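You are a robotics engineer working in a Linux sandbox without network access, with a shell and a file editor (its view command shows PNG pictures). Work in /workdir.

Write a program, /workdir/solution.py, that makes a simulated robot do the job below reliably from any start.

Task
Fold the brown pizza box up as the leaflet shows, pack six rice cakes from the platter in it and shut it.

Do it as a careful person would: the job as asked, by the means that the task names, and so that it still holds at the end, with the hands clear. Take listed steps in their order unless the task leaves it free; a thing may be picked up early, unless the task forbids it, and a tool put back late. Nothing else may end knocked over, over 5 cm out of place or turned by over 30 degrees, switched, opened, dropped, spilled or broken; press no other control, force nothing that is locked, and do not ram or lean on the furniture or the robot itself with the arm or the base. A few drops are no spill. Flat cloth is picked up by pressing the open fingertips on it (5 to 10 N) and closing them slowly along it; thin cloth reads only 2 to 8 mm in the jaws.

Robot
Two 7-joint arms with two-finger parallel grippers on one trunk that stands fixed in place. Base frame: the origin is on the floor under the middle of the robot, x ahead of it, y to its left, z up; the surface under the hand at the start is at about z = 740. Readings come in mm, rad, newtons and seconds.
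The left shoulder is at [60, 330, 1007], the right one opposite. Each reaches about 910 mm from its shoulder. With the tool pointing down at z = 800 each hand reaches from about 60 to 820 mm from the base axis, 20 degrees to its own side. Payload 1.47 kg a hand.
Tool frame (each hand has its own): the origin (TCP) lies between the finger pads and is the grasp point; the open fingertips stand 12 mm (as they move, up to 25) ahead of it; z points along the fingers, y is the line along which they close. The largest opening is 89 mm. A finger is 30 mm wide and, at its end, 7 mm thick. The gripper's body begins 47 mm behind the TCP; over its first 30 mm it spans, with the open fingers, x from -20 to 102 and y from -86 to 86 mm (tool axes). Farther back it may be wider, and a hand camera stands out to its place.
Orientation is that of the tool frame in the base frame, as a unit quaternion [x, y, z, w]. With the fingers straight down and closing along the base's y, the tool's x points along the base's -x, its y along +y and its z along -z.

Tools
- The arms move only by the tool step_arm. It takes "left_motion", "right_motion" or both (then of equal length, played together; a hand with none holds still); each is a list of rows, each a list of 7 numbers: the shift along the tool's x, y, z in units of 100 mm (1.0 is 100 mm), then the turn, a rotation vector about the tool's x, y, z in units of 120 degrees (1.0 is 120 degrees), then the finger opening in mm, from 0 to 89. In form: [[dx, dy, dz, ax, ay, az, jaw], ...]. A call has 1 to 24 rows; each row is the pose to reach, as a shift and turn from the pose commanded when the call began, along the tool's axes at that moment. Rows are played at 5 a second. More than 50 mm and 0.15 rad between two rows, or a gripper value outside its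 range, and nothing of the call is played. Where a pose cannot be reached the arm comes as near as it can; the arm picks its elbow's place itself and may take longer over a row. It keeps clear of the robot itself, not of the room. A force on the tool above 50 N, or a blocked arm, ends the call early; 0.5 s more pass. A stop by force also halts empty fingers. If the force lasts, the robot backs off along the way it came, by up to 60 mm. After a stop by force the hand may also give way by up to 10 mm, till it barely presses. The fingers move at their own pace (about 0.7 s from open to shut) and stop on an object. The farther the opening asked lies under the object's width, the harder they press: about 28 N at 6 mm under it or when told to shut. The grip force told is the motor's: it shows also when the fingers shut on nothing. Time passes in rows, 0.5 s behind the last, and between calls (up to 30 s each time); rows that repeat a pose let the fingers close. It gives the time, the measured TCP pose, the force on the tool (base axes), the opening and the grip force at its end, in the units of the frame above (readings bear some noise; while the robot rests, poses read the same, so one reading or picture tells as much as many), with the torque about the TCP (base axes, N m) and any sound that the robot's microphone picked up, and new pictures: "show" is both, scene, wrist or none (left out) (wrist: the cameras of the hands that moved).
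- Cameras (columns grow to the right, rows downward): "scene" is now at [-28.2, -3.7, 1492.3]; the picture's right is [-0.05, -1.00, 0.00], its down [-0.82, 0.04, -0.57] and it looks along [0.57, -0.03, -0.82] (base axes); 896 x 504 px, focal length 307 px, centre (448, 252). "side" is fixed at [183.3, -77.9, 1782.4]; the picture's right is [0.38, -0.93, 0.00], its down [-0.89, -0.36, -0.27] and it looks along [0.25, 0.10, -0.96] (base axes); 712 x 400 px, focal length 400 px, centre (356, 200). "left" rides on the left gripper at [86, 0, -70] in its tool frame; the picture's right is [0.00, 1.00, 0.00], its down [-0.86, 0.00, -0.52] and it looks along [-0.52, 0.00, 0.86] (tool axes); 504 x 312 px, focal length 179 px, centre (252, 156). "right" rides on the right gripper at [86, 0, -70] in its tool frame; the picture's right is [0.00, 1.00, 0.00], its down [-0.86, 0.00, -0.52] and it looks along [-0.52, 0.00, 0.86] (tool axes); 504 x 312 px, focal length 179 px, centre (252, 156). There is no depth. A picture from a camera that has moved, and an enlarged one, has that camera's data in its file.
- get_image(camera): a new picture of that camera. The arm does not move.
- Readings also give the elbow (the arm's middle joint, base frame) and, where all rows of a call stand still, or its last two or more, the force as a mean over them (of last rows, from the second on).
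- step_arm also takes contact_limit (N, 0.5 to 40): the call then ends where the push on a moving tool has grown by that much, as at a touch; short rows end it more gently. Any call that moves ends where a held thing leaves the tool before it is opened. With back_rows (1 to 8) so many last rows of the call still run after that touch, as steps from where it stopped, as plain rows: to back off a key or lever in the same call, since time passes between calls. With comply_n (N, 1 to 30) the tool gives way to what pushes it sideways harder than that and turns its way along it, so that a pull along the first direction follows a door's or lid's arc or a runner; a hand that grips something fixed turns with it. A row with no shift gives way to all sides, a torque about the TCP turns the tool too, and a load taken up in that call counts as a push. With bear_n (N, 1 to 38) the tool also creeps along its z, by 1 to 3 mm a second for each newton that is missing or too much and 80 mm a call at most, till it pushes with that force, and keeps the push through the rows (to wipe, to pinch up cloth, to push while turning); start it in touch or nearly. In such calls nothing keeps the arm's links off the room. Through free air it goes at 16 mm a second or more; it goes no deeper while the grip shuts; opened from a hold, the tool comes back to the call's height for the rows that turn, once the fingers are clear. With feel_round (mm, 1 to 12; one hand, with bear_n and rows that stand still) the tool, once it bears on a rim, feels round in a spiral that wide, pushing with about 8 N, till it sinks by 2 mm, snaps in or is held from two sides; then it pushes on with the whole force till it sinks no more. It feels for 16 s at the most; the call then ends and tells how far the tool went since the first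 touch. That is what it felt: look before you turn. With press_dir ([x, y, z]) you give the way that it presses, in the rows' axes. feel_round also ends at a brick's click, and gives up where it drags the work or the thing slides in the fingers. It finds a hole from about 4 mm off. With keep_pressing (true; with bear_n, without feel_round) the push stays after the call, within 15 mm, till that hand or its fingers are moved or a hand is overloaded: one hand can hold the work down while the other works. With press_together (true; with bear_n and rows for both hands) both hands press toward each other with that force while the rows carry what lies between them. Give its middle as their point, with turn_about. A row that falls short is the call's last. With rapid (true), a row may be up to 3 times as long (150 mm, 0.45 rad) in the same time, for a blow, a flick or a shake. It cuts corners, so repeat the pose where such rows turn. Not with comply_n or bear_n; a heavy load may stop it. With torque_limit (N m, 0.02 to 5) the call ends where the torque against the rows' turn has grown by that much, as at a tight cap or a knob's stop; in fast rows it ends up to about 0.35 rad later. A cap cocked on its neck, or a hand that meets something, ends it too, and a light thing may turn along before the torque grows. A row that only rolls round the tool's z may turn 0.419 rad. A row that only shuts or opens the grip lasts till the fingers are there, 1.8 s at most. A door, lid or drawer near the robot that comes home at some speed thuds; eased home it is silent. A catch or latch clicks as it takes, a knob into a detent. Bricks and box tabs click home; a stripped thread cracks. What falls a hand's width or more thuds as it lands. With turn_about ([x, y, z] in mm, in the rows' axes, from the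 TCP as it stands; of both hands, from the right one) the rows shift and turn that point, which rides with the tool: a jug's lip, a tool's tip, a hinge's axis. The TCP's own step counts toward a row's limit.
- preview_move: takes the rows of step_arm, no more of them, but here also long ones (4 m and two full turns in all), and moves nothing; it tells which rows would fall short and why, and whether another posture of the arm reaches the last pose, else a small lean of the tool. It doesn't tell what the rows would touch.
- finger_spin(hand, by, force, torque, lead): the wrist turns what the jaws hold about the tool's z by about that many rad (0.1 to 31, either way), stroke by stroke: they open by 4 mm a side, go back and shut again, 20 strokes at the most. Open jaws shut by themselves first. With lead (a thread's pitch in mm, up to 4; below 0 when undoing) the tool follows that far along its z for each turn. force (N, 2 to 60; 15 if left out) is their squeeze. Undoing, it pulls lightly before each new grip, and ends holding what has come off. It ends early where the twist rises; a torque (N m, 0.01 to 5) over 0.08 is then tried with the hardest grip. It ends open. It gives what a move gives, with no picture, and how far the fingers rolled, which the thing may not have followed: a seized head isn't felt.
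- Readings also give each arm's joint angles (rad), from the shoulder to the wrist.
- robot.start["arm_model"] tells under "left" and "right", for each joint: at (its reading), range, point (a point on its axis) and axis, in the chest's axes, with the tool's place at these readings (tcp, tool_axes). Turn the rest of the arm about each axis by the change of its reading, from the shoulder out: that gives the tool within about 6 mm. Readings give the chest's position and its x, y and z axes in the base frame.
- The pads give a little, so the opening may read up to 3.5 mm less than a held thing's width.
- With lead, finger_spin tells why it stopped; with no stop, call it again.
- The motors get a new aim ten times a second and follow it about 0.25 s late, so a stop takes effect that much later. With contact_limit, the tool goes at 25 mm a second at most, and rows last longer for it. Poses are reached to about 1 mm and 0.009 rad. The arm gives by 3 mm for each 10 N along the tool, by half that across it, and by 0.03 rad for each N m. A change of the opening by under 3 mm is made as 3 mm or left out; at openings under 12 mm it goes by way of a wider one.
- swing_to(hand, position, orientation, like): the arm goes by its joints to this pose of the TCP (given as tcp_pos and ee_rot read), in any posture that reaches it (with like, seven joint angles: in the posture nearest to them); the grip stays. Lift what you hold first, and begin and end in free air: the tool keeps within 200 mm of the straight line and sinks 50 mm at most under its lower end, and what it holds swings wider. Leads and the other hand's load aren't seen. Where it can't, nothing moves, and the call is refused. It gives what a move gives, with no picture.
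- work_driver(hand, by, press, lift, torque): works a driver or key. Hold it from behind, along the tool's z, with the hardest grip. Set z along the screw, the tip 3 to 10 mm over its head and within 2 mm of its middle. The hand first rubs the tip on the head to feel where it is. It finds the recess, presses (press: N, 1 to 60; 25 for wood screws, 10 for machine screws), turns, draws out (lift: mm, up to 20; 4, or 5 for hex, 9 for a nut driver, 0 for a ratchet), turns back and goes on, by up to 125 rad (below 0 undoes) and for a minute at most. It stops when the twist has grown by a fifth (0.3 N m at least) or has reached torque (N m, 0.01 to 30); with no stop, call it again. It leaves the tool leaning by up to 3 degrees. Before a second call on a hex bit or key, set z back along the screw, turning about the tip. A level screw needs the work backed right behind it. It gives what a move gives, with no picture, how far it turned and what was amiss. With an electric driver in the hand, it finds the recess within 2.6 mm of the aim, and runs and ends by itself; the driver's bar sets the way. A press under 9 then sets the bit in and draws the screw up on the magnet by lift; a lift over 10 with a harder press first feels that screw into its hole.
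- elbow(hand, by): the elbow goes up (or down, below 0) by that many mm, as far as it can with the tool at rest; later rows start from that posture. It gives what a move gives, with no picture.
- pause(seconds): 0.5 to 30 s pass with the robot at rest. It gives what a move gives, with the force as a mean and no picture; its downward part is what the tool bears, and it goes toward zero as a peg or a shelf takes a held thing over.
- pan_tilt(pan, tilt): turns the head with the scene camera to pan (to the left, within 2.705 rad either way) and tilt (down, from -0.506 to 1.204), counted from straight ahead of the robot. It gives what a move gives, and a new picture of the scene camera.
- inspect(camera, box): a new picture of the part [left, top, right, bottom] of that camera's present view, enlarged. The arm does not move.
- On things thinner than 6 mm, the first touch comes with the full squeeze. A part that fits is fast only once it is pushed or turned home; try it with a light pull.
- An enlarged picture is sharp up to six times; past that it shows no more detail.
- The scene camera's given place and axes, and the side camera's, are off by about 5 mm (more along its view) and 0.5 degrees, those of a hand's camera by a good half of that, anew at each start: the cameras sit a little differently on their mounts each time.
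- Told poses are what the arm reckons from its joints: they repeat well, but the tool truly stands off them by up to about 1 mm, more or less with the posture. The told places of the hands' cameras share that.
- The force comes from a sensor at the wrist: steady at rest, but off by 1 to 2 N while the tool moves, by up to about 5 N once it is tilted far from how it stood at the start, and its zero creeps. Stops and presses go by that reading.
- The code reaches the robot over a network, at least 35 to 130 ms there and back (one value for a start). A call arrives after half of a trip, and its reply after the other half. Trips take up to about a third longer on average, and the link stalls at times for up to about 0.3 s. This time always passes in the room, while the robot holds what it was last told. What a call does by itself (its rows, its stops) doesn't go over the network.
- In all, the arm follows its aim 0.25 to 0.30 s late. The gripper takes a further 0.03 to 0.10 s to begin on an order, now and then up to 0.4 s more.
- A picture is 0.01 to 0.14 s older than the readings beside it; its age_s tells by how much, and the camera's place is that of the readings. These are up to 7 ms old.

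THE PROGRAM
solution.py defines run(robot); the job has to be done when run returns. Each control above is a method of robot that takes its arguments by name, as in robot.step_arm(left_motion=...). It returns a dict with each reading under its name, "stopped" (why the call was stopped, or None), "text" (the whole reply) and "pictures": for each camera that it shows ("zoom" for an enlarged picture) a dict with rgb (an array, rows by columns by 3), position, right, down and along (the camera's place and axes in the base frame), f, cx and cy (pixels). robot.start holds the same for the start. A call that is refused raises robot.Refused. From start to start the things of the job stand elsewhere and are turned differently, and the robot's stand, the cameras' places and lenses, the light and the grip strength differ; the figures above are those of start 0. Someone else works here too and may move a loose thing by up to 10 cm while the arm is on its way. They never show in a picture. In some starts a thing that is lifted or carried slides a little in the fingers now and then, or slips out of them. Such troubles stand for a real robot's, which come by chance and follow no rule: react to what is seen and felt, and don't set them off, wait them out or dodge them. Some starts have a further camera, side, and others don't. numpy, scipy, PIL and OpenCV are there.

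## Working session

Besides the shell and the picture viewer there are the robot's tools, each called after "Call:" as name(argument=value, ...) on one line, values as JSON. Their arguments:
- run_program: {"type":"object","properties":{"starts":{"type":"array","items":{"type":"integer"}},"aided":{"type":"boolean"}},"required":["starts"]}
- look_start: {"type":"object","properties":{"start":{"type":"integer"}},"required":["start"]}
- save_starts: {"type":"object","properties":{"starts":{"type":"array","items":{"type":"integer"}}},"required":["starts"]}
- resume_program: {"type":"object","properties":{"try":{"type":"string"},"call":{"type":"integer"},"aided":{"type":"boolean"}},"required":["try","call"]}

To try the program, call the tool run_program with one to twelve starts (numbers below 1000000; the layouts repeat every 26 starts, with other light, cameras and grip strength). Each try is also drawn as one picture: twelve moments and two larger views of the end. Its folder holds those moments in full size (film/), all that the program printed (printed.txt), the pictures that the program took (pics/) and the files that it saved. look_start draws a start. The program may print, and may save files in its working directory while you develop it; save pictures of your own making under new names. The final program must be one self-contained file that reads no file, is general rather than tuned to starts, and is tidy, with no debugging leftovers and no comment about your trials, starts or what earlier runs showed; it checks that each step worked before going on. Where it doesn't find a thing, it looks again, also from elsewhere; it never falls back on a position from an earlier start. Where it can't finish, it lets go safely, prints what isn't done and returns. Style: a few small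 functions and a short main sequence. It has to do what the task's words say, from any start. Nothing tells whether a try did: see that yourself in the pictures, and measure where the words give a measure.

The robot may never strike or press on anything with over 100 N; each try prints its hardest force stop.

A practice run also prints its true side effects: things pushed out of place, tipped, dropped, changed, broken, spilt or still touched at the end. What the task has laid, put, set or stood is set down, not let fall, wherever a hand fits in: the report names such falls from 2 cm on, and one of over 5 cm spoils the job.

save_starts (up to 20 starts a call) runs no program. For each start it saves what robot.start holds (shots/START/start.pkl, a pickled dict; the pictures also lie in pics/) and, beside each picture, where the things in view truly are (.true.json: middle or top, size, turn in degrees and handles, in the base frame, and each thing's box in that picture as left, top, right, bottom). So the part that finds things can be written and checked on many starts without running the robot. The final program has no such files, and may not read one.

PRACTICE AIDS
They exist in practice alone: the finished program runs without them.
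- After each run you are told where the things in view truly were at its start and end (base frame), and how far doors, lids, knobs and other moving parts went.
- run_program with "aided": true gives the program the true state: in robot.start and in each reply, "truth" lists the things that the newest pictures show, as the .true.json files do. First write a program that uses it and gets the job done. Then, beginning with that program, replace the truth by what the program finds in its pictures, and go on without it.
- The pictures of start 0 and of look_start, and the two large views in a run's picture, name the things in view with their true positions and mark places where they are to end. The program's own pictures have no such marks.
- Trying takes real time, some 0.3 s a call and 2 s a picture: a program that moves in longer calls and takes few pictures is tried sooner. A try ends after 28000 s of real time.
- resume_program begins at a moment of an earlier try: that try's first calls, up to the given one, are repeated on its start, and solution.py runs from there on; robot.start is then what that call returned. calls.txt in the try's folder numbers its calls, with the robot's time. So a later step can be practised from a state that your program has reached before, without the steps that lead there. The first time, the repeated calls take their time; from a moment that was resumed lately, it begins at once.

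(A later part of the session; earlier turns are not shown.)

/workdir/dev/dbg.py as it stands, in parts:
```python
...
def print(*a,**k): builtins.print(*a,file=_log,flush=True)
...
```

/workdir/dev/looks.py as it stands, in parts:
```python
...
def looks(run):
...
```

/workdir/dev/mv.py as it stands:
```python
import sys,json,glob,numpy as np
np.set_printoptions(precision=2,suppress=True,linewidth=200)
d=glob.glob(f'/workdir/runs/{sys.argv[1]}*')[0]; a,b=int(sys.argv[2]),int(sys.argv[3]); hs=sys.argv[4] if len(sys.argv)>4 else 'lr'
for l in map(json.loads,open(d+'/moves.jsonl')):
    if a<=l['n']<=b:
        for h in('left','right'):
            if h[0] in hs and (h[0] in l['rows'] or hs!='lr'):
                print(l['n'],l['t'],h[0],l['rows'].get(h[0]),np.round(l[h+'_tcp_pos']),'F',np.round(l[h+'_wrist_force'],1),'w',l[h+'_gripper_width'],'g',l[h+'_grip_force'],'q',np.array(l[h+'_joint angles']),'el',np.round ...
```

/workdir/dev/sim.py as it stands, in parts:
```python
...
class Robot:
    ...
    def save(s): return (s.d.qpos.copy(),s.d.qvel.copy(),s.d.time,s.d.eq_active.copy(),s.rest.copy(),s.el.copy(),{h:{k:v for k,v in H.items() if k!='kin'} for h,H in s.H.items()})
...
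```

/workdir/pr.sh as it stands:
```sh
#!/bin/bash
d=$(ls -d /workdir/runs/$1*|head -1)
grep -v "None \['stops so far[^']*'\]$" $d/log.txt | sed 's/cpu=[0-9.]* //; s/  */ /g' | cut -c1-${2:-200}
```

Call:
run_program(starts=[222,210], aided=true)

```text
start 222: the program ran to its end; ended at 71 s after 57 calls; force stops 0; side effects: none; picture: runs/029_start222/film.png
truly, at the start (base frame, mm): brown pizza box middle [600.0, 116.0, 741.0], turned 0.0 degrees; rice cake middle [600.0, -242.0, 758.0], turned -94.0 degrees; brown pizza box inside top [600.0, 118.0, 743.0], turned 0.0 degrees; rice cake middle [675.0, -242.0, 758.0], turned -89.0 degrees; rice cake middle [675.0, -168.0, 758.0], turned -89.0 degrees; rice cake middle [525.0, -242.0, 758.0], turned -87.0 degrees; rice cake middle [525.0, -168.0, 758.0], turned -87.0 degrees; rice cake middle [600.0, -168.0, 758.0], turned -94.0 degrees; brown pizza box left side middle [488.0, 116.0, 741.0], turned to 0.0 degrees (shut 90.0, open 0.0); brown pizza box left back ear middle [489.0, 233.0, 741.0], turned to 0.0 degrees (shut 90.0, open 0.0); brown pizza box left front ear middle [488.0, -1.0, 741.0], turned to -0.0 degrees (shut 90.0, open 0.0); platter middle [600.0, -205.0, 746.0], turned -90.0 degrees; brown pizza box back wall middle [600.0, 233.0, 741.0], turned to -0.0 degrees (shut 90.0, open 0.0); brown pizza box front wall middle [600.0, 0.0, 741.0], turned to -0.0 degrees (shut 90.0, open 0.0); brown pizza box left lid wing middle [498.0, 348.0, 741.0], turned to 0.0 degrees (shut 90.0, open 0.0); brown pizza box wall top middle [600.0, -29.0, 741.0], turned to -0.0 degrees (shut 90.0, open 0.0)
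truly, at the end (base frame, mm): brown pizza box middle [450.0, 97.0, 742.0], turned 2.0 degrees; rice cake middle [600.0, -242.0, 758.0], turned -94.0 degrees; brown pizza box inside top [450.0, 99.0, 743.0], turned 2.0 degrees; rice cake middle [675.0, -242.0, 758.0], turned -89.0 degrees; rice cake middle [675.0, -168.0, 758.0], turned -89.0 degrees; rice cake middle [525.0, -242.0, 758.0], turned -87.0 degrees; rice cake middle [525.0, -168.0, 758.0], turned -87.0 degrees; rice cake middle [600.0, -168.0, 758.0], turned -94.0 degrees; brown pizza box front wall middle [455.0, -19.0, 742.0], turned to -0.0 degrees (shut 90.0, open 0.0); brown pizza box back wall middle [445.0, 214.0, 742.0], turned to -0.0 degrees (shut 90.0, open 0.0); brown pizza box wall top middle [457.0, -48.0, 742.0], turned to 0.0 degrees (shut 90.0, open 0.0); brown pizza box inner wall middle [458.0, -75.0, 742.0], turned to 0.0 degrees (shut 90.0, open 0.0); brown pizza box right front ear middle [567.0, -15.0, 742.0], turned to 0.0 degrees (shut 90.0, open 0.0); brown pizza box right back ear middle [557.0, 218.0, 742.0], turned to 0.0 degrees (shut 90.0, open 0.0); brown pizza box lid middle [440.0, 326.0, 742.0], turned to 0.0 degrees (shut 90.0, open 0.0); brown pizza box left back ear middle [334.0, 209.0, 741.0], turned to 0.0 degrees (shut 90.0, open 0.0)
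truly, parts that move: brown pizza box left side turns from 90 (shut) to 0 (open) degrees: 0 at the start, 0 to 0 on the way, -0 at the end; brown pizza box left back ear turns from 90 (shut) to 0 (open) degrees: 0 at the start, 0 to 0 on the way, 0 at the end; brown pizza box left front ear turns from 90 (shut) to 0 (open) degrees: -0 at the start, -0 to -0 on the way, 0 at the end; brown pizza box back wall turns from 90 (shut) to 0 (open) degrees: -0 at the start, -0 to -0 on the way, -0 at the end; brown pizza box front wall turns from 90 (shut) to 0 (open) degrees: -0 at the start, -0 to -0 on the way, -0 at the end; brown pizza box left lid wing turns from 90 (shut) to 0 (open) degrees: 0 at the start, 0 to 0 on the way, 0 at the end; brown pizza box wall top turns from 90 (shut) to 0 (open) degrees: -0 at the start, -0 to -0 on the way, 0 at the end; brown pizza box lid turns from 90 (shut) to 0 (open) degrees: 0 at the start, 0 to 0 on the way, 0 at the end
Not done: bring the blank to the table's edge; start the far side wall; fold the near side wall; fold the far side wall; fold the far back ear; fold the near back ear; fold the far front ear; fold the near front ear; raise the front wall; crease the front wall's top; roll the inner wall in; seat its tabs; raise the back wall and the lid; start the far wing; fold the far wing; fold the near wing; fold the flap; pack six rice cakes; shut the lid

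start 210: the program ran to its end; ended at 543 s after 309 calls; force stops 0; side effects: none; picture: runs/029_start210/film.png
truly, at the start (base frame, mm): brown pizza box middle [650.0, 116.0, 741.0], turned 0.0 degrees; rice cake middle [650.0, -168.0, 758.0], turned -94.0 degrees; brown pizza box inside top [650.0, 118.0, 743.0], turned 0.0 degrees; rice cake middle [725.0, -168.0, 758.0], turned -89.0 degrees; rice cake middle [575.0, -168.0, 758.0], turned -87.0 degrees; rice cake middle [575.0, -242.0, 758.0], turned -87.0 degrees; rice cake middle [650.0, -242.0, 758.0], turned -94.0 degrees; rice cake middle [725.0, -242.0, 758.0], turned -89.0 degrees; brown pizza box left side middle [538.0, 116.0, 741.0], turned to 0.0 degrees (shut 90.0, open 0.0); brown pizza box left front ear middle [538.0, -1.0, 741.0], turned to -0.0 degrees (shut 90.0, open 0.0); brown pizza box left back ear middle [539.0, 233.0, 741.0], turned to 0.0 degrees (shut 90.0, open 0.0); brown pizza box front wall middle [650.0, 0.0, 741.0], turned to -0.0 degrees (shut 90.0, open 0.0); brown pizza box back wall middle [650.0, 233.0, 741.0], turned to -0.0 degrees (shut 90.0, open 0.0); brown pizza box wall top middle [650.0, -29.0, 741.0], turned to -0.0 degrees (shut 90.0, open 0.0); brown pizza box inner wall middle [650.0, -57.0, 741.0], turned to 0.0 degrees (shut 90.0, open 0.0); brown pizza box left lid wing middle [548.0, 348.0, 741.0], turned to 0.0 degrees (shut 90.0, open 0.0)
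truly, at the end (base frame, mm): brown pizza box middle [546.0, -30.0, 741.0], turned 1.0 degrees; rice cake middle [494.0, 9.0, 757.0], turned -89.0 degrees; brown pizza box inside top [546.0, -29.0, 743.0], turned 1.0 degrees; rice cake middle [496.0, -60.0, 757.0], turned -89.0 degrees; rice cake middle [544.0, 10.0, 757.0], turned -89.0 degrees; rice cake middle [545.0, -59.0, 757.0], turned -89.0 degrees; rice cake middle [591.0, 12.0, 757.0], turned -89.0 degrees; rice cake middle [593.0, -58.0, 757.0], turned -88.0 degrees; brown pizza box wall top middle [547.0, -119.0, 792.0], turned to 87.0 degrees (shut 90.0, open 0.0); brown pizza box lid flap middle [547.0, -111.0, 771.0], turned to 85.8 degrees (shut 90.0, open 0.0); brown pizza box front wall middle [547.0, -122.0, 767.0], turned to 89.5 degrees (shut 90.0, open 0.0); brown pizza box inner wall middle [547.0, -116.0, 767.0], turned to 93.5 degrees (shut 90.0, open 0.0); brown pizza box right front ear middle [604.0, -118.0, 767.0], turned to 89.6 degrees (shut 90.0, open 0.0); brown pizza box left front ear middle [489.0, -119.0, 767.0], turned to 89.6 degrees (shut 90.0, open 0.0); brown pizza box lid middle [545.0, -23.0, 792.0], turned to 92.5 degrees (shut 90.0, open 0.0); platter middle [650.0, -205.0, 746.0], turned -90.0 degrees
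truly, parts that move: brown pizza box left side turns from 90 (shut) to 0 (open) degrees: 0 at the start, 0 to 146.4 on the way, 88.9 at the end; brown pizza box left front ear turns from 90 (shut) to 0 (open) degrees: -0 at the start, -27.9 to 170.1 on the way, 89.6 at the end; brown pizza box left back ear turns from 90 (shut) to 0 (open) degrees: 0 at the start, -27.9 to 170.8 on the way, 89.3 at the end; brown pizza box front wall turns from 90 (shut) to 0 (open) degrees: -0 at the start, -0 to 90.7 on the way, 89.5 at the end; brown pizza box back wall turns from 90 (shut) to 0 (open) degrees: -0 at the start, -0.1 to 90.5 on the way, 87.5 at the end; brown pizza box wall top turns from 90 (shut) to 0 (open) degrees: -0 at the start, -0 to 98.2 on the way, 87 at the end; brown pizza box inner wall turns from 90 (shut) to 0 (open) degrees: 0 at the start, 0 to 108.9 on the way, 93.5 at the end; brown pizza box left lid wing turns from 90 (shut) to 0 (open) degrees: 0 at the start, 0 to 168.5 on the way, 92.6 at the end
```

```bash
cd /workdir; ./pr.sh 029_start222 170; python dev/mv.py 029_start222 9 45 l | cut -c1-110; ./pr.sh 029_start210 200 | sed -n '/== 19/,$p'; grep -h -A3 "== 1 bring" runs/02[67]_*/log.txt | grep look | sed 's/cpu=[0-9.]* //' | cut -c1-110
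```

```text
== 0 find the box and the cakes #0 t=0
 cakes #8 6 677,-238(1.7,3.6,1) 602,-239(1.7,2.6,-0) 526,-166(0.7,1.6,0) 676,-165(0.7,2.6,1) 601,-166(0.7,1.6,1) 527,-240(1.7,1.6,2)
 x=600 y=118 yaw=0.2 edge 399.7787454698609 sh [0.88 0.89 1. 0.91 0.96 0.93] true x=600 y=116 yaw=0.0
== 1 bring the blank to the table's edge #8 t=12.2
 bring x=448 yaw=0.0
 look #16 t=25.5 x=502 y=102 yaw=9.1 sh [0.76 0.91 0.75] | err [-1. 0.9 0.1] | true 
 LET GO File "solution.py", line 1180, in <lambda> old = globals()[name]; globals()[name] = lambda *a, **k: f(old, *a, **k) ~^^^^^^^^^^^^^^ File "solution.py", line 1217,
 look #23 t=32.0 x=503 y=102 yaw=9.1 sh [0.78 0.95 0.76] | err [-0.4 1.1 0.1] | true 
== 1 bring the blank to the table's edge #23 t=32.0
 bring x=448 yaw=0.0
 look #31 t=42.1 x=451 y=98 yaw=2.8 sh [0.73 0.93 0.68] | err [-0.4 0.4 -0.2] | true 
 LET GO File "solution.py", line 1180, in <lambda> old = globals()[name]; globals()[name] = lambda *a, **k: f(old, *a, **k) ~^^^^^^^^^^^^^^ File "solution.py", line 1217,
 look #38 t=48.5 x=451 y=99 yaw=2.8 sh [0.73 0.93 0.67] | err [-0.3 0.6 -0.2] | true 
== 1 bring the blank to the table's edge #38 t=48.5
 bring x=448 yaw=0.0
 look #46 t=57.8 x=449 y=99 yaw=2.6 sh [0.74 0.88 0.67] | err [-0.7 1.6 0.6] | true 
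 LET GO File "solution.py", line 1180, in <lambda> old = globals()[name]; globals()[name] = lambda *a, **k: f(old, *a, **k) ~^^^^^^^^^^^^^^ File "solution.py", line 1217,
 look #53 t=64.1 x=450 y=99 yaw=2.6 sh [0.73 0.94 0.67] | err [0. 1.6 0.6] | true 
 LET GO NoneType: None 
END 70.5 calls 57
9 17.1 l None [592. 296. 930.] F [ 0.2 -1.3 -0.4] w 88.9 g 0.1 q [ 0.38  0.05 -0.39  2.22  0.64  0.58 -0.5 ] e
10 19.1 l 6 [756. 186. 782.] F [ 0.3 -1.5  0. ] w 88.9 g 0.1 q [ 0.58  0.86 -0.4   1.63  0.48  0.22 -0.04] el 
11 20.2 l 2 [757. 187. 757.] F [ 0.3 -1.7 -0.3] w 88.9 g 0.1 q [ 0.56  0.91 -0.36  1.61  0.5   0.18 -0.05] el 
12 23.3 l 12 [598. 186. 798.] F [ 0.2 -1.3 -0.4] w 88.9 g 0.0 q [ 0.84  0.46 -0.46  2.29  0.56 -0.05 -0.07] el
13 25.5 l 7 [463. 248. 961.] F [ 0.1  0.2 -0.1] w 0.0 g 23.3 q [ 1.33 -0.47 -1.08  2.28 -0.32  1.08  0.44] el 
17 27.9 l 3 [ 463.  254. 1011.] F [ 0.  -0.1 -0.6] w 0.0 g 22.9 q [ 1.29 -0.5  -1.    2.17 -0.3   1.23  0.44] 
18 29.4 l 3 [496. 232. 962.] F [-0.1 -0.3 -0.1] w 0.0 g 22.6 q [ 1.45 -0.3  -1.2   2.18 -0.18  1.02  0.5 ] el 
19 30.7 l None [496. 232. 962.] F [ 0.  -0.2 -0.2] w 0.0 g 22.4 q [ 1.44 -0.3  -1.2   2.18 -0.18  1.02  0.5 ] 
20 32.0 l None [496. 232. 961.] F [-0.3  0.1 -0.3] w 0.0 g 22.8 q [ 1.44 -0.3  -1.2   2.18 -0.18  1.02  0.5 ] 
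24 34.6 l None [496. 232. 962.] F [ 0.  -0.1 -0.2] w 0.0 g 22.7 q [ 1.44 -0.3  -1.2   2.18 -0.18  1.02  0.5 ] 
25 36.6 l 6 [647. 194. 783.] F [ 0.3 -1.5 -0.5] w 88.9 g 0.0 q [ 0.96  0.69 -0.64  2.06  0.76  0.09 -0.03] el 
26 37.7 l 2 [647. 194. 758.] F [ 0.2 -1.7  0.7] w 88.9 g 0.0 q [ 0.89  0.74 -0.54  2.05  0.78  0.03 -0.06] el 
27 39.8 l 7 [597. 171. 797.] F [ 0.  -1.7 -0.4] w 88.9 g 0.1 q [ 0.97  0.51 -0.55  2.25  0.73 -0.01 -0.17] el 
28 42.1 l 7 [463. 232. 961.] F [ 0.1 -0.2 -0.5] w 0.0 g 23.3 q [ 2.24  0.36 -2.16  2.25  0.49  1.14 -0.17] el 
32 44.6 l 3 [ 463.  239. 1011.] F [-0.2 -0.1 -0.1] w 0.0 g 22.9 q [ 2.24  0.41 -2.24  2.15  0.47  1.29 -0.18] 
33 45.9 l 3 [459. 229. 961.] F [ 0.2 -0.1 -0.1] w 0.0 g 22.4 q [ 2.23  0.39 -2.16  2.26  0.51  1.15 -0.14] el 
34 47.2 l None [459. 229. 961.] F [ 0.   0.  -0.1] w 0.0 g 22.3 q [ 2.23  0.39 -2.16  2.26  0.51  1.15 -0.14] 
35 48.5 l None [459. 229. 961.] F [0.1 0.3 0. ] w 0.0 g 22.8 q [ 2.23  0.39 -2.16  2.26  0.51  1.15 -0.14] el 
39 50.9 l None [459. 229. 961.] F [-0.1  0.2  0.1] w 0.0 g 22.5 q [ 2.23  0.39 -2.16  2.26  0.51  1.15 -0.14] 
40 53.0 l 6 [604. 174. 783.] F [ 0.  -1.8 -0.8] w 88.9 g 0.1 q [ 0.95  0.56 -0.52  2.22  0.77 -0.03 -0.15] el 
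41 54.1 l 2 [605. 175. 757.] F [ 0.4 -1.5  1.2] w 88.9 g 0.4 q [ 0.83  0.61 -0.39  2.2   0.78 -0.1  -0.18] el 
42 55.6 l 4 [598. 166. 797.] F [ 0.4 -1.4 -0.2] w 88.9 g 0.0 q [ 0.98  0.51 -0.55  2.25  0.74 -0.01 -0.16] el 
43 57.8 l 7 [463. 229. 962.] F [0.4 0.6 0. ] w 0.0 g 19.3 q [ 2.23  0.37 -2.15  2.25  0.49  1.14 -0.17] el [  
== 19 shut the lid #282 t=492.6
 bear right [ 1.4 3.6 15.8]
 tuck left [ 1.4 -0.2 0.2] [ 0.2 -0.1 0.4]
 look #295 t=516.9 x=546 y=-31 yaw=0.5 sh [0.95 0.77] | err [-0.1 -1. -0.5] | true lid=58 FFE=90
 tuck left [ 1.6 -0.6 0.6] [0.1 0. 0.3]
 tuck right [0.9 0.8 0.3] [ 0.6 -2.1 0.5]
 tuck right [1.2 0.3 0.7] [0.2 0.4 0.5]
 look #309 t=542.3 x=546 y=-31 yaw=0.9 lid=92 BW=87 sh [0.75 0.82 0.85] | err [-0.4 -1.3 -0.1] | true WT=87 flap=86 FFE=90 lid=92
END 542.3 calls 309
  look #16 t=24.7 x=350 y=118 yaw=-0.4 sh [0.9  0.94 0.67]  | err [ 0.   0.9 -0.4] | true 
  look #16 t=24.5 x=448 y=115 yaw=0.5 sh [0.88 0.91 0.67]  | err [-1.2  0.4  0.5] | true 
  look #16 t=27.2 x=500 y=117 yaw=-0.1 sh [0.88 0.94 0.81]  | err [-0.2  1.  -0.1] | true 
  look #16 t=24.2 x=452 y=117 yaw=0.1 sh [0.8  0.94 0.69]  | err [0.6 0.9 0.1] | true 
  look #16 t=24.1 x=448 y=116 yaw=0.4 sh [0.76 0.87 0.67]  | err [-1.3  0.1  0.4] | true 
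  look #17 t=31.1 x=348 y=116 yaw=0.4 sh [0.9  0.94 0.65]  | err [-1.9  1.4  0.4] | true 
  look #17 t=32.7 x=347 y=114 yaw=0.5 sh [0.83 0.89 0.59]  | err [-2.   0.1  0.5] | true 
  look #16 t=24.1 x=353 y=64 yaw=0.2 sh [0.89 0.93 0.68]  | err [-0.3 -0.5  0.2] | true 
  look #16 t=27.1 x=346 y=17 yaw=-0.4 sh [0.84 0.85 0.67]  | err [-1.9  1.2 -0.4] | true 
  look #16 t=24.7 x=400 y=66 yaw=-0.4 sh [0.94 0.94 0.71]  | err [ 0.3 -0.2 -0.4] | true 
  look #16 t=24.0 x=450 y=65 yaw=0.1 sh [0.82 0.94 0.7 ]  | err [-0.5 -0.6  0.1] | true 
  look #16 t=24.3 x=352 y=118 yaw=-0.5 sh [0.91 0.95 0.8 ]  | err [ 0.7  0.8 -0.5] | true 
  look #16 t=25.3 x=452 y=118 yaw=0.3 sh [0.7  0.94 0.68]  | err [1.6 2.2 0.3] | true 
  look #19 t=32.4 x=352 y=115 yaw=0.1 sh [0.91 0.87 0.66]  | err [ 0.4 -0.2  0.1] | true 
  look #19 t=33.1 x=352 y=115 yaw=0.1 sh [0.85 0.89 0.65]  | err [ 0.3 -0.2  0.1] | true 
  look #16 t=27.0 x=351 y=64 yaw=0.0 sh [0.88 0.9  0.65]  | err [ 0.3 -1.2  0. ] | true 
  look #16 t=25.9 x=501 y=116 yaw=-0.1 sh [0.84 0.93 0.78]  | err [ 0.5  0.  -0.1] | true 
  look #16 t=27.1 x=351 y=15 yaw=-0.1 sh [0.86 0.95 0.65]  | err [ 0.5 -0.  -0.1] | true 
  look #16 t=25.0 x=397 y=65 yaw=-0.1 sh [0.91 0.95 0.68]  | err [-1.3 -1.  -0.1] | true 
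  look #16 t=25.9 x=400 y=64 yaw=-0.1 sh [0.9  0.94 0.68]  | err [ 0.  -0.6 -0.1] | true 
  look #16 t=25.7 x=348 y=16 yaw=-0.1 sh [0.89 0.94 0.66]  | err [-1.7  1.1 -0.1] | true 
  look #19 t=33.8 x=350 y=115 yaw=0.1 sh [0.88 0.93 0.65]  | err [-0.   0.1  0.1] | true 
  look #16 t=25.5 x=349 y=65 yaw=0.1 sh [0.88 0.95 0.68]  | err [-1.2  0.2  0.1] | true 
  look #16 t=25.5 x=349 y=118 yaw=-0.1 sh [0.92 0.9  0.68]  | err [-0.1  0.8 -0.1] | true 
```

```bash
cd /workdir; cat sheet.py | head -30; ls runs/028_start210/pics/*.png | tail -22 | xargs -n1 basename | tr '\n' ' '; cat runs/028_start210/pics/$(ls runs/028_start210/pics | tail -2 | head -1)
```

```text
import sys; sys.path.insert(0,'/workdir/dev')
from tools import *
a=sys.argv[1:]
run=lastrun() if a[0]=='-' else glob.glob(f'/workdir/runs/{a[0]}*')[0]
fs=sorted(glob.glob(f'{run}/pics/*{a[1] if a[1]!="all" else ""}.png')); fs=[f for f in fs if not os.path.basename(f).startswith('000')]
n=len(fs)
if len(a)>2: fs=eval(f'fs[{a[2]}]')
sheet(fs,'/workdir/my/s.png',int(a[3]) if len(a)>3 else 3,int(a[4]) if len(a)>4 else 560); print(run,n,len(fs))
305_right.png 306_scene.png 308_left.png 309_right.png 310_scene.png 311_right.png 312_scene.png 323_right.png 324_scene.png 334_left.png 335_right.png 336_scene.png 347_right.png 348_scene.png 360_left.png 361_right.png 362_scene.png 374_right.png 375_scene.png 387_left.png 388_right.png 389_scene.png {"position": [-20.4, -7.9, 1503.5], "right": [-0.0964, -0.9953, 0.0], "down": [-0.7289, 0.0706, -0.681], "along": [0.6778, -0.0656, -0.7323], "f": 311.1, "cx": 448.0, "cy": 252.0, "age_s": 0.032}
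```

```bash
cd /workdir; python - <<'E'
import sys; sys.path.insert(0,'dev')
from PIL import Image, ImageDraw
d='runs/028_start210/pics/'
fs='311_right 323_right 334_left 335_right 347_right 360_left 361_right 374_right 388_right'.split()
W,H=600,372
im=Image.new('RGB',(W*3,H*3))
for k,f in enumerate(fs):
    p=Image.open(d+f+'.png').resize((W,H),Image.LANCZOS); ImageDraw.Draw(p).text((5,5),f,fill='yellow'); im.paste(p,(k%3*W,k//3*H))
im.save('my/s.png')
E
python dev/mv.py 029_start210 283 309 | cut -c1-150
```

```text
283 496.8 r 6 [ 553. -101.  824.] F [0.1 0.1 0.9] w 0.0 g 18.3 q [ 0.81  0.5  -0.64  2.01  1.22  1.02 -0.63] el [ 204. -224. 1245.] 
284 498.0 r 3 [ 553. -101.  815.] F [-0.4  0.7  6.3] w 0.0 g 18.6 q [ 0.8   0.52 -0.63  2.02  1.24  1.02 -0.65] el [ 209. -222. 1241.] 
285 498.8 r 1 [ 553. -101.  814.] F [ 0.7  1.9 13. ] w 0.0 g 18.5 q [ 0.79  0.52 -0.62  2.02  1.25  1.01 -0.67] el [ 209. -222. 1241.] 
286 499.6 r 1 [ 553. -100.  813.] F [ 0.3  2.8 15.5] w 0.0 g 18.0 q [ 0.79  0.52 -0.62  2.02  1.26  1.01 -0.67] el [ 210. -222. 1241.] 
287 500.4 r 1 [ 552. -100.  812.] F [ 1.5  3.7 16.7] w 0.0 g 18.6 q [ 0.79  0.52 -0.62  2.02  1.26  1.01 -0.68] el [ 210. -222. 1240.] 
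288 502.7 l 5 [545. 346. 858.] F [ 1.  -0.6 -1.1] w 0.0 g 19.9 q [ 1.69 -1.01 -1.75  2.05 -0.47  0.99  0.15] el [ 141.  576. 1154.] 
289 503.9 l 3 [545. 315. 814.] F [ 0.8 -0.3 -0.7] w 0.0 g 20.6 q [ 1.78 -1.04 -1.85  2.09 -0.52  0.86  0.18] el [ 163.  575. 1141.] 
290 508.1 l 18 [549.  32. 939.] F [ 0.3  0.3 -0.5] w 0.0 g 20.4 q [ 2.37 -0.78 -1.76  1.96 -0.39  0.75  0.7 ] el [ 247.  442. 1209.] 
291 511.9 r 15 [ 553. -159.  848.] F [0.  0.1 0.2] w 0.0 g 18.1 q [ 1.19  0.53 -1.03  2.    0.81  0.98  1.28] el [ 165. -189. 1247.] 
292 515.1 l 13 [550. -40. 877.] F [ 1.   0.5 -0.4] w 0.0 g 20.6 q [ 2.72 -0.82 -2.    1.85 -0.49  0.67  0.83] el [ 289.  379. 1190.] 
293 516.9 l 5 [549.  -4. 861.] F [ 1.4 -0.2  0.2] w 0.0 g 19.3 q [ 2.57 -0.87 -1.96  1.97 -0.49  0.57  0.74] el [ 284.  418. 1182.] 
296 519.2 l 3 [546.  -2. 842.] F [ 1.6 -0.6  0.6] w 0.0 g 20.1 q [ 2.58 -0.88 -2.    1.99 -0.52  0.53  0.75] el [ 288.  417. 1177.] 
297 521.8 r 10 [ 548. -126.  817.] F [ 0.6 -2.1  0.5] w 0.0 g 18.2 q [ 1.2   0.6  -0.96  2.    0.9   0.93  1.29] el [ 169. -169. 1232.] 
298 524.0 l 8 [545.  -7. 822.] F [1.2 0.1 1.2] w 0.0 g 20.0 q [ 2.62 -0.91 -2.04  1.98 -0.54  0.49  0.75] el [ 296.  411. 1168.] 
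298 524.0 r 8 [ 549. -145.  817.] F [0.2 0.1 0.4] w 0.0 g 18.3 q [ 1.18  0.58 -0.97  2.02  0.89  0.92  1.26] el [ 171. -175. 1236.] 
299 525.2 r 3 [ 549. -150.  847.] F [0.2 0.4 0.5] w 0.0 g 18.5 q [ 1.21  0.52 -1.03  2.01  0.81  0.96  1.3 ] el [ 161. -187. 1248.] 
300 526.5 r 2 [ 548. -109.  849.] F [ 0.  -0.1  0. ] w 0.0 g 18.4 q [ 1.35  0.65 -1.08  1.9   0.68  1.02  1.53] el [ 148. -147. 1225.] 
301 528.5 l 7 [545.   7. 852.] F [ 1.  -0.5 -0.9] w 0.0 g 19.8 q [ 2.53 -0.87 -1.96  2.   -0.5   0.55  0.73] el [ 282.  425. 1181.] 
301 528.5 r 7 [ 548. -109.  817.] F [-2.9 -0.5 11.6] w 0.0 g 19.2 q [ 1.31  0.7  -1.02  1.92  0.73  0.95  1.5 ] el [ 157. -139. 1214.] 
303 532.4 r 4 [ 548. -109.  847.] F [0.2 0.1 0.1] w 0.0 g 18.7 q [ 1.35  0.64 -1.06  1.9   0.67  1.    1.54] el [ 148. -149. 1226.] 
304 535.6 l 9 [558. 308. 962.] F [ 0.7 -0.2 -0.7] w 0.0 g 20.3 q [ 1.76 -0.75 -1.58  1.93 -0.41  1.16  0.31] el [ 149.  517. 1220.] 
305 538.7 r 12 [ 564. -160.  962.] F [0.1 0.2 0. ] w 0.0 g 18.8 q [ 1.11  0.29 -0.93  1.83  0.4   1.14  0.02] el [ 148. -247. 1279.] 
```

View /workdir/my/s.png

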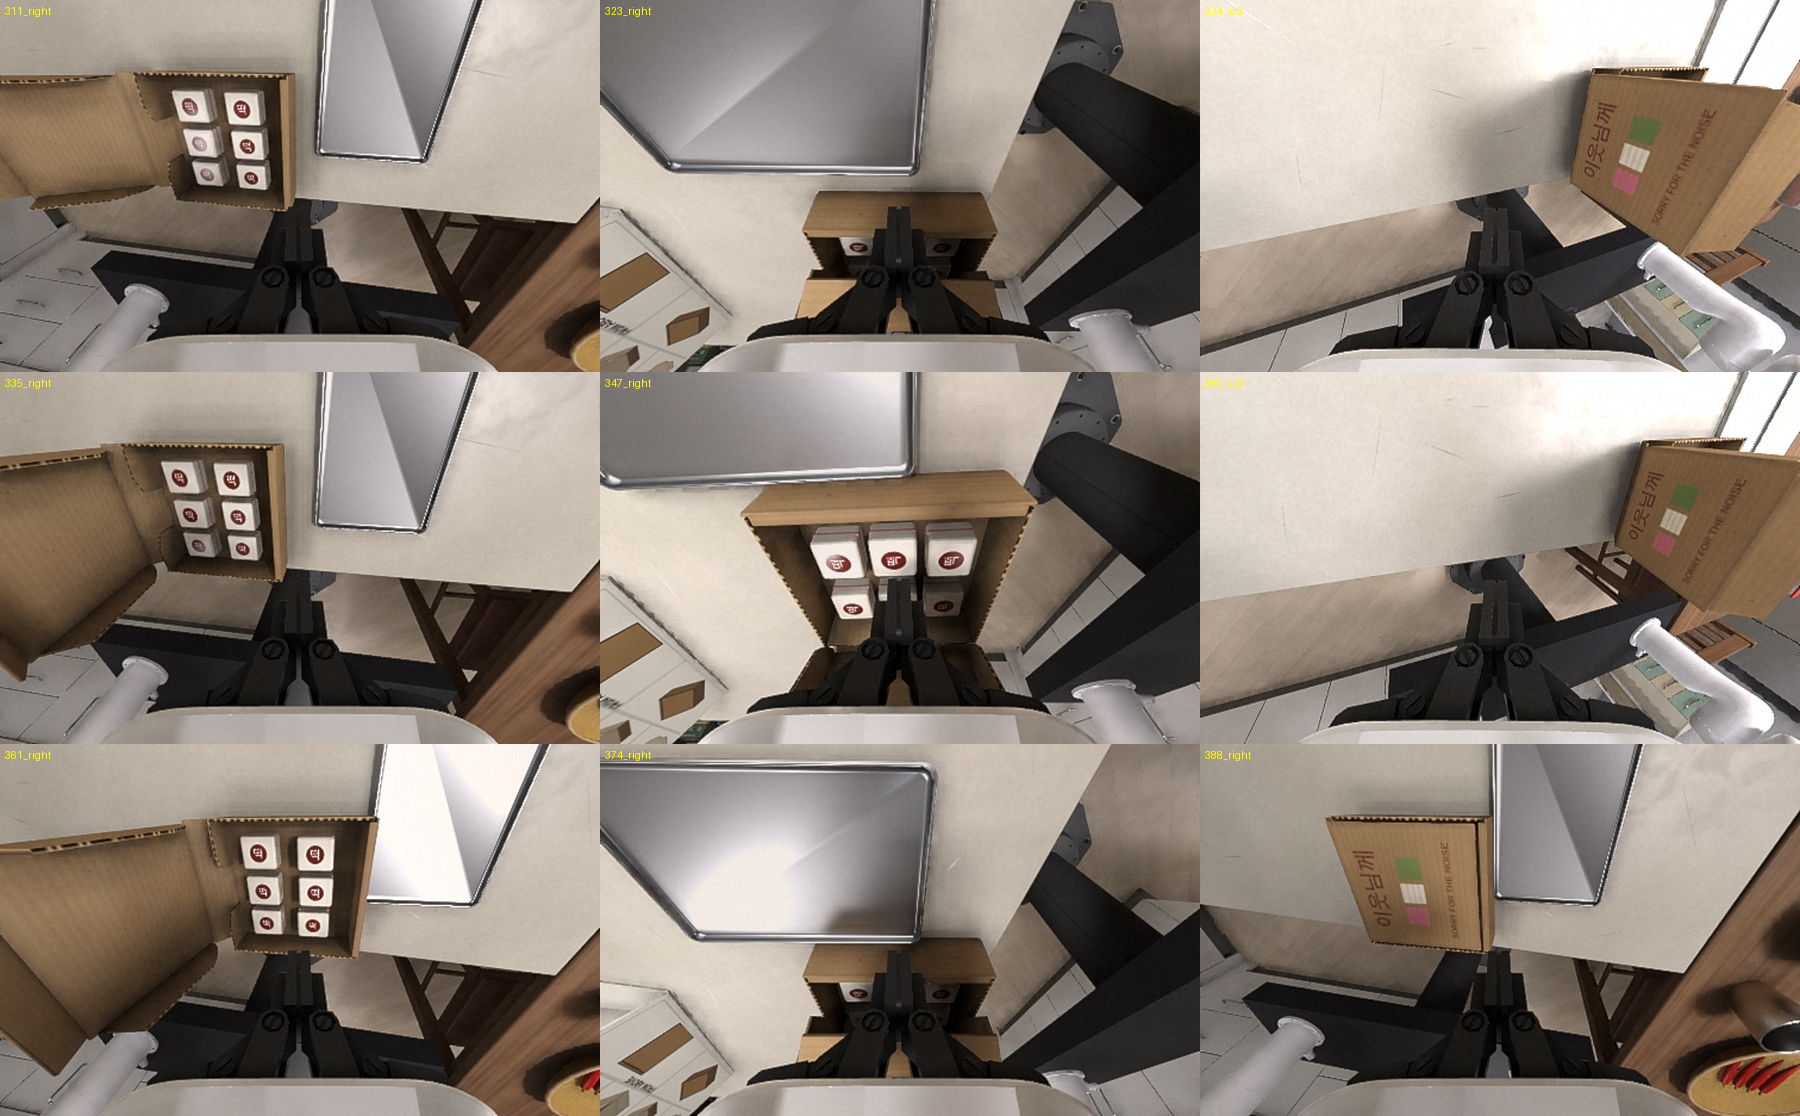

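```bash
cd /workdir; python - <<'E'
import json,glob,numpy as np
np.set_printoptions(precision=1,suppress=True,linewidth=200)
for d in sorted(glob.glob('runs/02[679]_*')):
    M=[json.loads(l) for l in open(d+'/moves.jsonl')]
    k=[i for i,m in enumerate(M[:8]) if m['rows'].get('l')==2][0]
    m=M[k]; out=f"{d[5:]} {np.array(m['left_tcp_pos'])} dF {np.array(m['left_wrist_force'])-M[k-1]['left_wrist_force']} q {np.array(m['left_joint angles'])}"
    print(out)
E
sed -n 1,200p dev/st.py | head -30; cat runs/029_start222/pics/017_left.json; grep -o "truly.*" runs/029_start222/printed.txt | head -2
```

```text
026_start104 [621.9 185.2 758.3] dF [ 0.5 -1.3  2. ] q [ 0.2  0.6 -0.1  2.1 -1.3  0.   1.5]
026_start105 [757.  184.9 758.3] dF [ 0.2 -0.5  1.2] q [ 0.7  1.  -0.5  1.6  0.8  0.2 -0.2]
026_start106 [807.1 185.4 758.3] dF [ 0.1 -0.4  2.6] q [ 0.6  1.1 -0.6  1.3  0.8  0.4 -0.2]
026_start107 [758.3 186.8 758.2] dF [0.1 0.5 2.5] q [ 0.7  1.  -0.6  1.6  0.9  0.3 -0.3]
026_start108 [756.5 184.9 757.3] dF [0.6 0.  0.7] q [ 0.6  0.9 -0.5  1.6  0.7  0.2 -0.2]
026_start111 [656.2 186.8 758.1] dF [-0.8  0.7  2.3] q [ 0.4  0.6 -0.3  2.  -0.6 -0.   0.9]
026_start113 [655.5 185.9 758. ] dF [-0.2 -0.4  1.6] q [ 0.4  0.6 -0.3  2.  -0.6 -0.   0.9]
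026_start115 [658.7 134.2 758.3] dF [ 0.6 -0.6  2.1] q [ 0.5  0.7 -0.2  1.9 -0.8  0.1  1.1]
026_start120 [657.   85.3 758. ] dF [-0.2 -1.1  1.5] q [ 0.2  0.7  0.2  1.8 -1.1  0.3  1.4]
026_start121 [708.8 134.8 758.3] dF [-0.3  0.2  2.5] q [ 0.3  0.8 -0.1  1.8 -0.6  0.1  0.9]
026_start129 [757.5 134.6 758.6] dF [-1.1  0.2  2.8] q [ 0.8  1.  -0.6  1.5  0.8  0.3 -0.1]
026_start130 [622.2 186.4 759.3] dF [ 0.5 -0.2  2.2] q [ 0.2  0.6 -0.1  2.1 -1.4  0.   1.5]
027_start135 [759.1 186.5 757.9] dF [-0.3  0.4  2.1] q [ 0.7  1.  -0.5  1.6  0.9  0.3 -0.3]
027_start137 [657.8 184.2 758.6] dF [ 0.1 -1.4  1.8] q [ 0.4  0.6 -0.3  2.  -0.6 -0.   0.9]
027_start139 [658.5 183.7 758.6] dF [-1.   0.5  2.2] q [ 0.4  0.6 -0.3  2.  -0.6 -0.   0.9]
027_start141 [657.9 133.1 758.1] dF [-0.1  0.3  1.7] q [ 0.4  0.7 -0.2  1.9 -0.8  0.1  1.1]
027_start142 [808.  184.4 758.9] dF [-1.6 -0.3  3.8] q [ 0.6  1.1 -0.6  1.3  0.8  0.4 -0.2]
027_start146 [657.8  84.7 758.6] dF [-0.3  0.2  2.8] q [ 0.5  0.7 -0.1  1.9 -0.9  0.2  1.2]
027_start147 [707.  135.  758.6] dF [-0.1  0.8  2.6] q [ 0.4  0.8 -0.1  1.8 -0.5  0.1  0.8]
027_start150 [707.7 134.6 758.4] dF [-1.2  0.2  3.2] q [ 0.3  0.8 -0.1  1.8 -0.6  0.1  0.9]
027_start151 [657.2  85.5 758.2] dF [-0.8  0.1  2.3] q [ 0.5  0.7 -0.1  1.9 -0.9  0.2  1.2]
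027_start153 [657.9 184.6 758.1] dF [-0.6  0.6  3.1] q [ 0.4  0.6 -0.3  2.  -0.6 -0.   0.9]
027_start154 [657.2 134.6 758.2] dF [-0.7 -0.2  3. ] q [ 0.5  0.7 -0.2  2.  -0.8  0.1  1.1]
027_start156 [621.6 185.5 758.7] dF [ 0.6 -0.4  2.1] q [ 0.2  0.6 -0.1  2.1 -1.4  0.   1.5]
029_start210 [807.4 184.7 758.3] dF [-0.6 -0.1  3.1] q [ 0.6  1.1 -0.6  1.3  0.8  0.4 -0.2]
029_start222 [756.8 186.8 757.4] dF [ 0.  -0.2 -0.3] q [ 0.6  0.9 -0.4  1.6  0.5  0.2 -0.1]
from pv import *
n=sys.argv[1]; R=Run(n); ims=[]
for l in R.L:
    if l['tag'].startswith('==') and int(sys.argv[2])<=int(l['tag'].split()[1])<int(sys.argv[3]):
        for c in ('scene','left','right'):
            im=load(l['files'][c])['rgb']; im=cv2.resize(im,(504,312),interpolation=cv2.INTER_AREA) if c=='scene' else im.copy()
            cv2.putText(im,l['tag'][3:]+' '+c,(4,16),0,.5,(255,0,255),2); ims.append(im)
grid(ims,3)
{"position": [549.1, 258.4, 1030.0], "right": [0.0003, -0.9899, 0.1422], "down": [-0.8554, 0.0734, 0.5129], "along": [-0.5181, -0.1218, -0.8467], "f": 179.3, "cx": 252.0, "cy": 156.0, "age_s": 0.116}
```

```bash
cd /workdir; python - <<'E'
import json,glob,numpy as np,re
np.set_printoptions(precision=1,suppress=True,linewidth=200)
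for d in sorted(glob.glob('runs/02[679]_*')):
    L=[json.loads(l) for l in open(d+'/looks.jsonl')]
    S=[json.loads(l) for l in open(d+'/states.jsonl')]
    s=[x for x in S if x['i']==19]
    if not s: continue
    n=s[0]['n']; M=[m for m in map(json.loads,open(d+'/moves.jsonl')) if m['n']>n]
    b=[l for l in L if l['n']<=n][-1]; a=[l for l in L if l['n']>n]
    mid=a[0]; T=mid['truth']; E=a[-1]['truth']
    both=[m for m in M if len(m['rows'])==2][0]; pre=[m for m in M if m['n']<both['n']][-1]
    P=lambda t:np.array([t.get(k,np.nan) for k in('x','y','yaw')])
    print(d[5:],'slid',P(T)-P(b['truth']),'err',P(mid['found'])-P(T),'end',P(E)-P(T),'pre',np.array(pre['left_wrist_force']),np.array(pre['right_wrist_force']),'both',np.array(both['left_wrist_force']),np.array(both['right_wrist_force']),{k[:6]:round(b['truth'].get(k,-1)) for k in('near_wing','far_wing','flap','near_wall','far_wall','near_back_ear','far_back_ear')}.values(),both['stopped'] or '')
E
```

```text
026_start104 slid [0. 0. 0.] err [ 1.4  0.6 -0.2] end [0. 0. 0.] pre [-0.1  1.4  1. ] [ 1.6 -2.5 -0.8] both [-0.3  1.   1.6] [ 0.8 -0.2 -1.2] dict_values([-1, -1, 54, -1, -1, -1]) 
026_start105 slid [ -1. -17.  -1.] err [-0.1 -1.   0.5] end [0. 0. 0.] pre [0.  2.1 1.3] [-1.7 -4.8  4.5] both [-1.6  1.6  6.9] [-0.9 -2.1  0. ] dict_values([-1, -1, 53, -1, -1, -1]) 
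026_start106 slid [ -1. -18.  -1.] err [-0.4  1.4  0.6] end [  0. -13.   1.] pre [0.4 1.5 2.3] [-1.7 -5.7  5.7] both [0.3 0.5 2. ] [ 0.  -2.3  2.2] dict_values([-1, -1, 53, -1, -1, -1]) stopped in row 7 (left hand): the force on the tool changed by as much as was asked; the commanded pose now lies on the row's line, as far along as the tool got
026_start107 slid [ -1. -16.   0.] err [ 1.   0.1 -0.3] end [0. 1. 0.] pre [0.  1.9 1.7] [ 0.1 -5.1  4.8] both [-1.7  1.3  6.3] [ 0.2 -2.2  0.5] dict_values([-1, -1, 54, -1, -1, -1]) 
026_start108 slid [ -2. -13.   0.] err [-0.3  0.2 -0.3] end [0. 1. 0.] pre [0.9 1.7 1.2] [-1.  -4.1  4.3] both [0.3 1.7 3.8] [-0.1 -2.7 -0.7] dict_values([-1, -1, 53, -1, -1, -1]) 
026_start111 slid [ -1. -18.   0.] err [-1.2  1.3 -0. ] end [ -1. -12.   0.] pre [0.2 2.6 1.6] [-2.5 -5.8  8. ] both [-0.8  1.1  3.3] [ 0.  -1.4  0.4] dict_values([-1, 93, 54, -1, -1, -1]) stopped in row 7 (left hand): the force on the tool changed by as much as was asked; the commanded pose now lies on the row's line, as far along as the tool got
026_start115 slid [ -1. -16.  -1.] err [ 0.2 -1.8 -0.2] end [0. 0. 0.] pre [0.5 2.2 1.6] [-1.3 -5.3  6.4] both [-1.6  2.4  6.9] [-0.5 -2.2 -0.3] dict_values([-1, -1, 55, -1, -1, -1]) 
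026_start120 slid [  0. -11.   0.] err [-1.1  0.7 -0.2] end [0. 0. 0.] pre [0.6 1.2 1.7] [-1.7 -5.1  5.2] both [ 0.1 -0.5  2.7] [-0.3 -0.3 -0.3] dict_values([-1, -1, 55, -1, -1, -1]) 
026_start129 slid [ -1. -19.  -1.] err [ 0.8 -1.5  0.3] end [0. 0. 0.] pre [0.1 2.7 1.2] [-1.2 -5.1  5. ] both [-1.8  2.6  9.1] [ 0.7 -1.9 -0.1] dict_values([-1, -1, 54, -1, -1, -1]) 
026_start130 slid [0. 0. 0.] err [ 1.6  1.9 -0.2] end [0. 0. 0.] pre [ 1.3  1.6 -0.1] [-0.5 -2.8  0. ] both [1.5 0.5 0.4] [-0.9 -0.2 -0.2] dict_values([-1, -1, 54, -1, -1, -1]) 
027_start135 slid [ -2. -18.   0.] err [0.6 0.2 0.1] end [0. 0. 0.] pre [-2.2  1.   0.7] [ 0.4 -2.6  0. ] both [-2.5  0.7  1.7] [ 0.5 -0.1  0. ] dict_values([-1, 91, 53, -1, -1, -1]) 
027_start137 slid [ -1. -17.   0.] err [ 0.3 -0.8 -0.5] end [0. 0. 0.] pre [0.2 2.  1.3] [ 0.7 -1.7  0. ] both [-0.5  1.3  1.7] [-0.2  0.5  0. ] dict_values([-1, -1, 54, -1, -1, -1]) 
027_start139 slid [ -2. -18.  -1.] err [0.8 1.  0.1] end [0. 1. 0.] pre [-1.1  0.8  2.3] [-1.  -3.2  2.5] both [-1.2 -0.1  3. ] [-0.4  0.3  1.1] dict_values([-1, -1, 55, -1, -1, -1]) 
027_start141 slid [ 0. -1.  0.] err [1.8 2.7 0.4] end [0. 1. 0.] pre [-0.4  1.9  3.2] [-1.4 -5.1  4.3] both [ 0.2 -0.4  2.6] [ 0.2 -0.3 -0.8] dict_values([-1, -1, 56, -1, -1, -1]) 
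027_start142 slid [ 0. -1.  0.] err [ 0.6 -0.1 -0.3] end [0. 0. 0.] pre [-0.1  2.2  1.6] [ 0.2 -2.5  0.4] both [0.3 0.  2.3] [ 0.7 -0.1  0.5] dict_values([-1, -1, 53, -1, -1, -1]) 
027_start146 slid [ 0. -1.  0.] err [0.9 1.  0.1] end [0. 0. 0.] pre [-0.2  1.1  2. ] [ 0.4 -3.7  1.2] both [ 0.7 -0.3  2.2] [ 0.3 -0.3 -0.1] dict_values([-1, -1, 56, -1, -1, -1]) 
027_start147 slid [ -1. -15.   0.] err [-1.4 -0.9  0. ] end [0. 0. 0.] pre [0.6 1.8 1.7] [-0.3 -2.3 -0.2] both [0.9 0.6 1.7] [ 0.1 -0.1  0.1] dict_values([-1, -1, 55, -1, -1, -1]) 
027_start150 slid [ 1. -1.  0.] err [ 0.3 -0.1 -0.2] end [0. 0. 0.] pre [0.1 2.7 2.1] [-0.9 -3.   1.4] both [0.8 1.9 1.8] [-0.6  0.1  1. ] dict_values([-1, -1, 54, -1, -1, -1]) 
027_start151 slid [ 0. -1.  0.] err [-0.1  1.6  0.3] end [0. 0. 0.] pre [-0.5  2.3  2. ] [-0.4 -3.4  0.7] both [-0.2  0.5  1.1] [-0.1  0.6 -0.7] dict_values([-1, -1, 54, -1, -1, -1]) 
027_start153 slid [ -2. -18.  -1.] err [ 0.1 -0.5 -0.2] end [0. 0. 0.] pre [-0.9  2.1  2.8] [-0.8 -2.2  0.7] both [0.  0.4 2.4] [-0.7  0.1  0.6] dict_values([-1, -1, 54, -1, -1, -1]) 
027_start154 slid [ -2. -16.   0.] err [-0.3 -2.  -0.5] end [0. 0. 0.] pre [-1.2  1.4  0.3] [ 0.1 -2.9  0.3] both [-1.1  0.6  0.2] [-0.1 -0.7  0.2] dict_values([-1, -1, 54, -1, -1, -1]) 
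027_start156 slid [ -1. -13.   0.] err [-0.6  1.7 -0.4] end [0. 0. 0.] pre [-0.6  2.2  1.1] [ 0.6 -2.7  0.3] both [-0.7  1.9  1.5] [0.3 0.6 0. ] dict_values([-1, -1, 54, -1, -1, -1]) 
029_start210 slid [ -4. -24.   0.] err [-0.1 -1.  -0.5] end [0. 0. 0.] pre [0.9 0.8 0.3] [ 0.6 -2.1  0.5] both [1.2 0.1 1.2] [0.2 0.1 0.4] dict_values([-1, -1, 54, -1, -1, -1]) 
```

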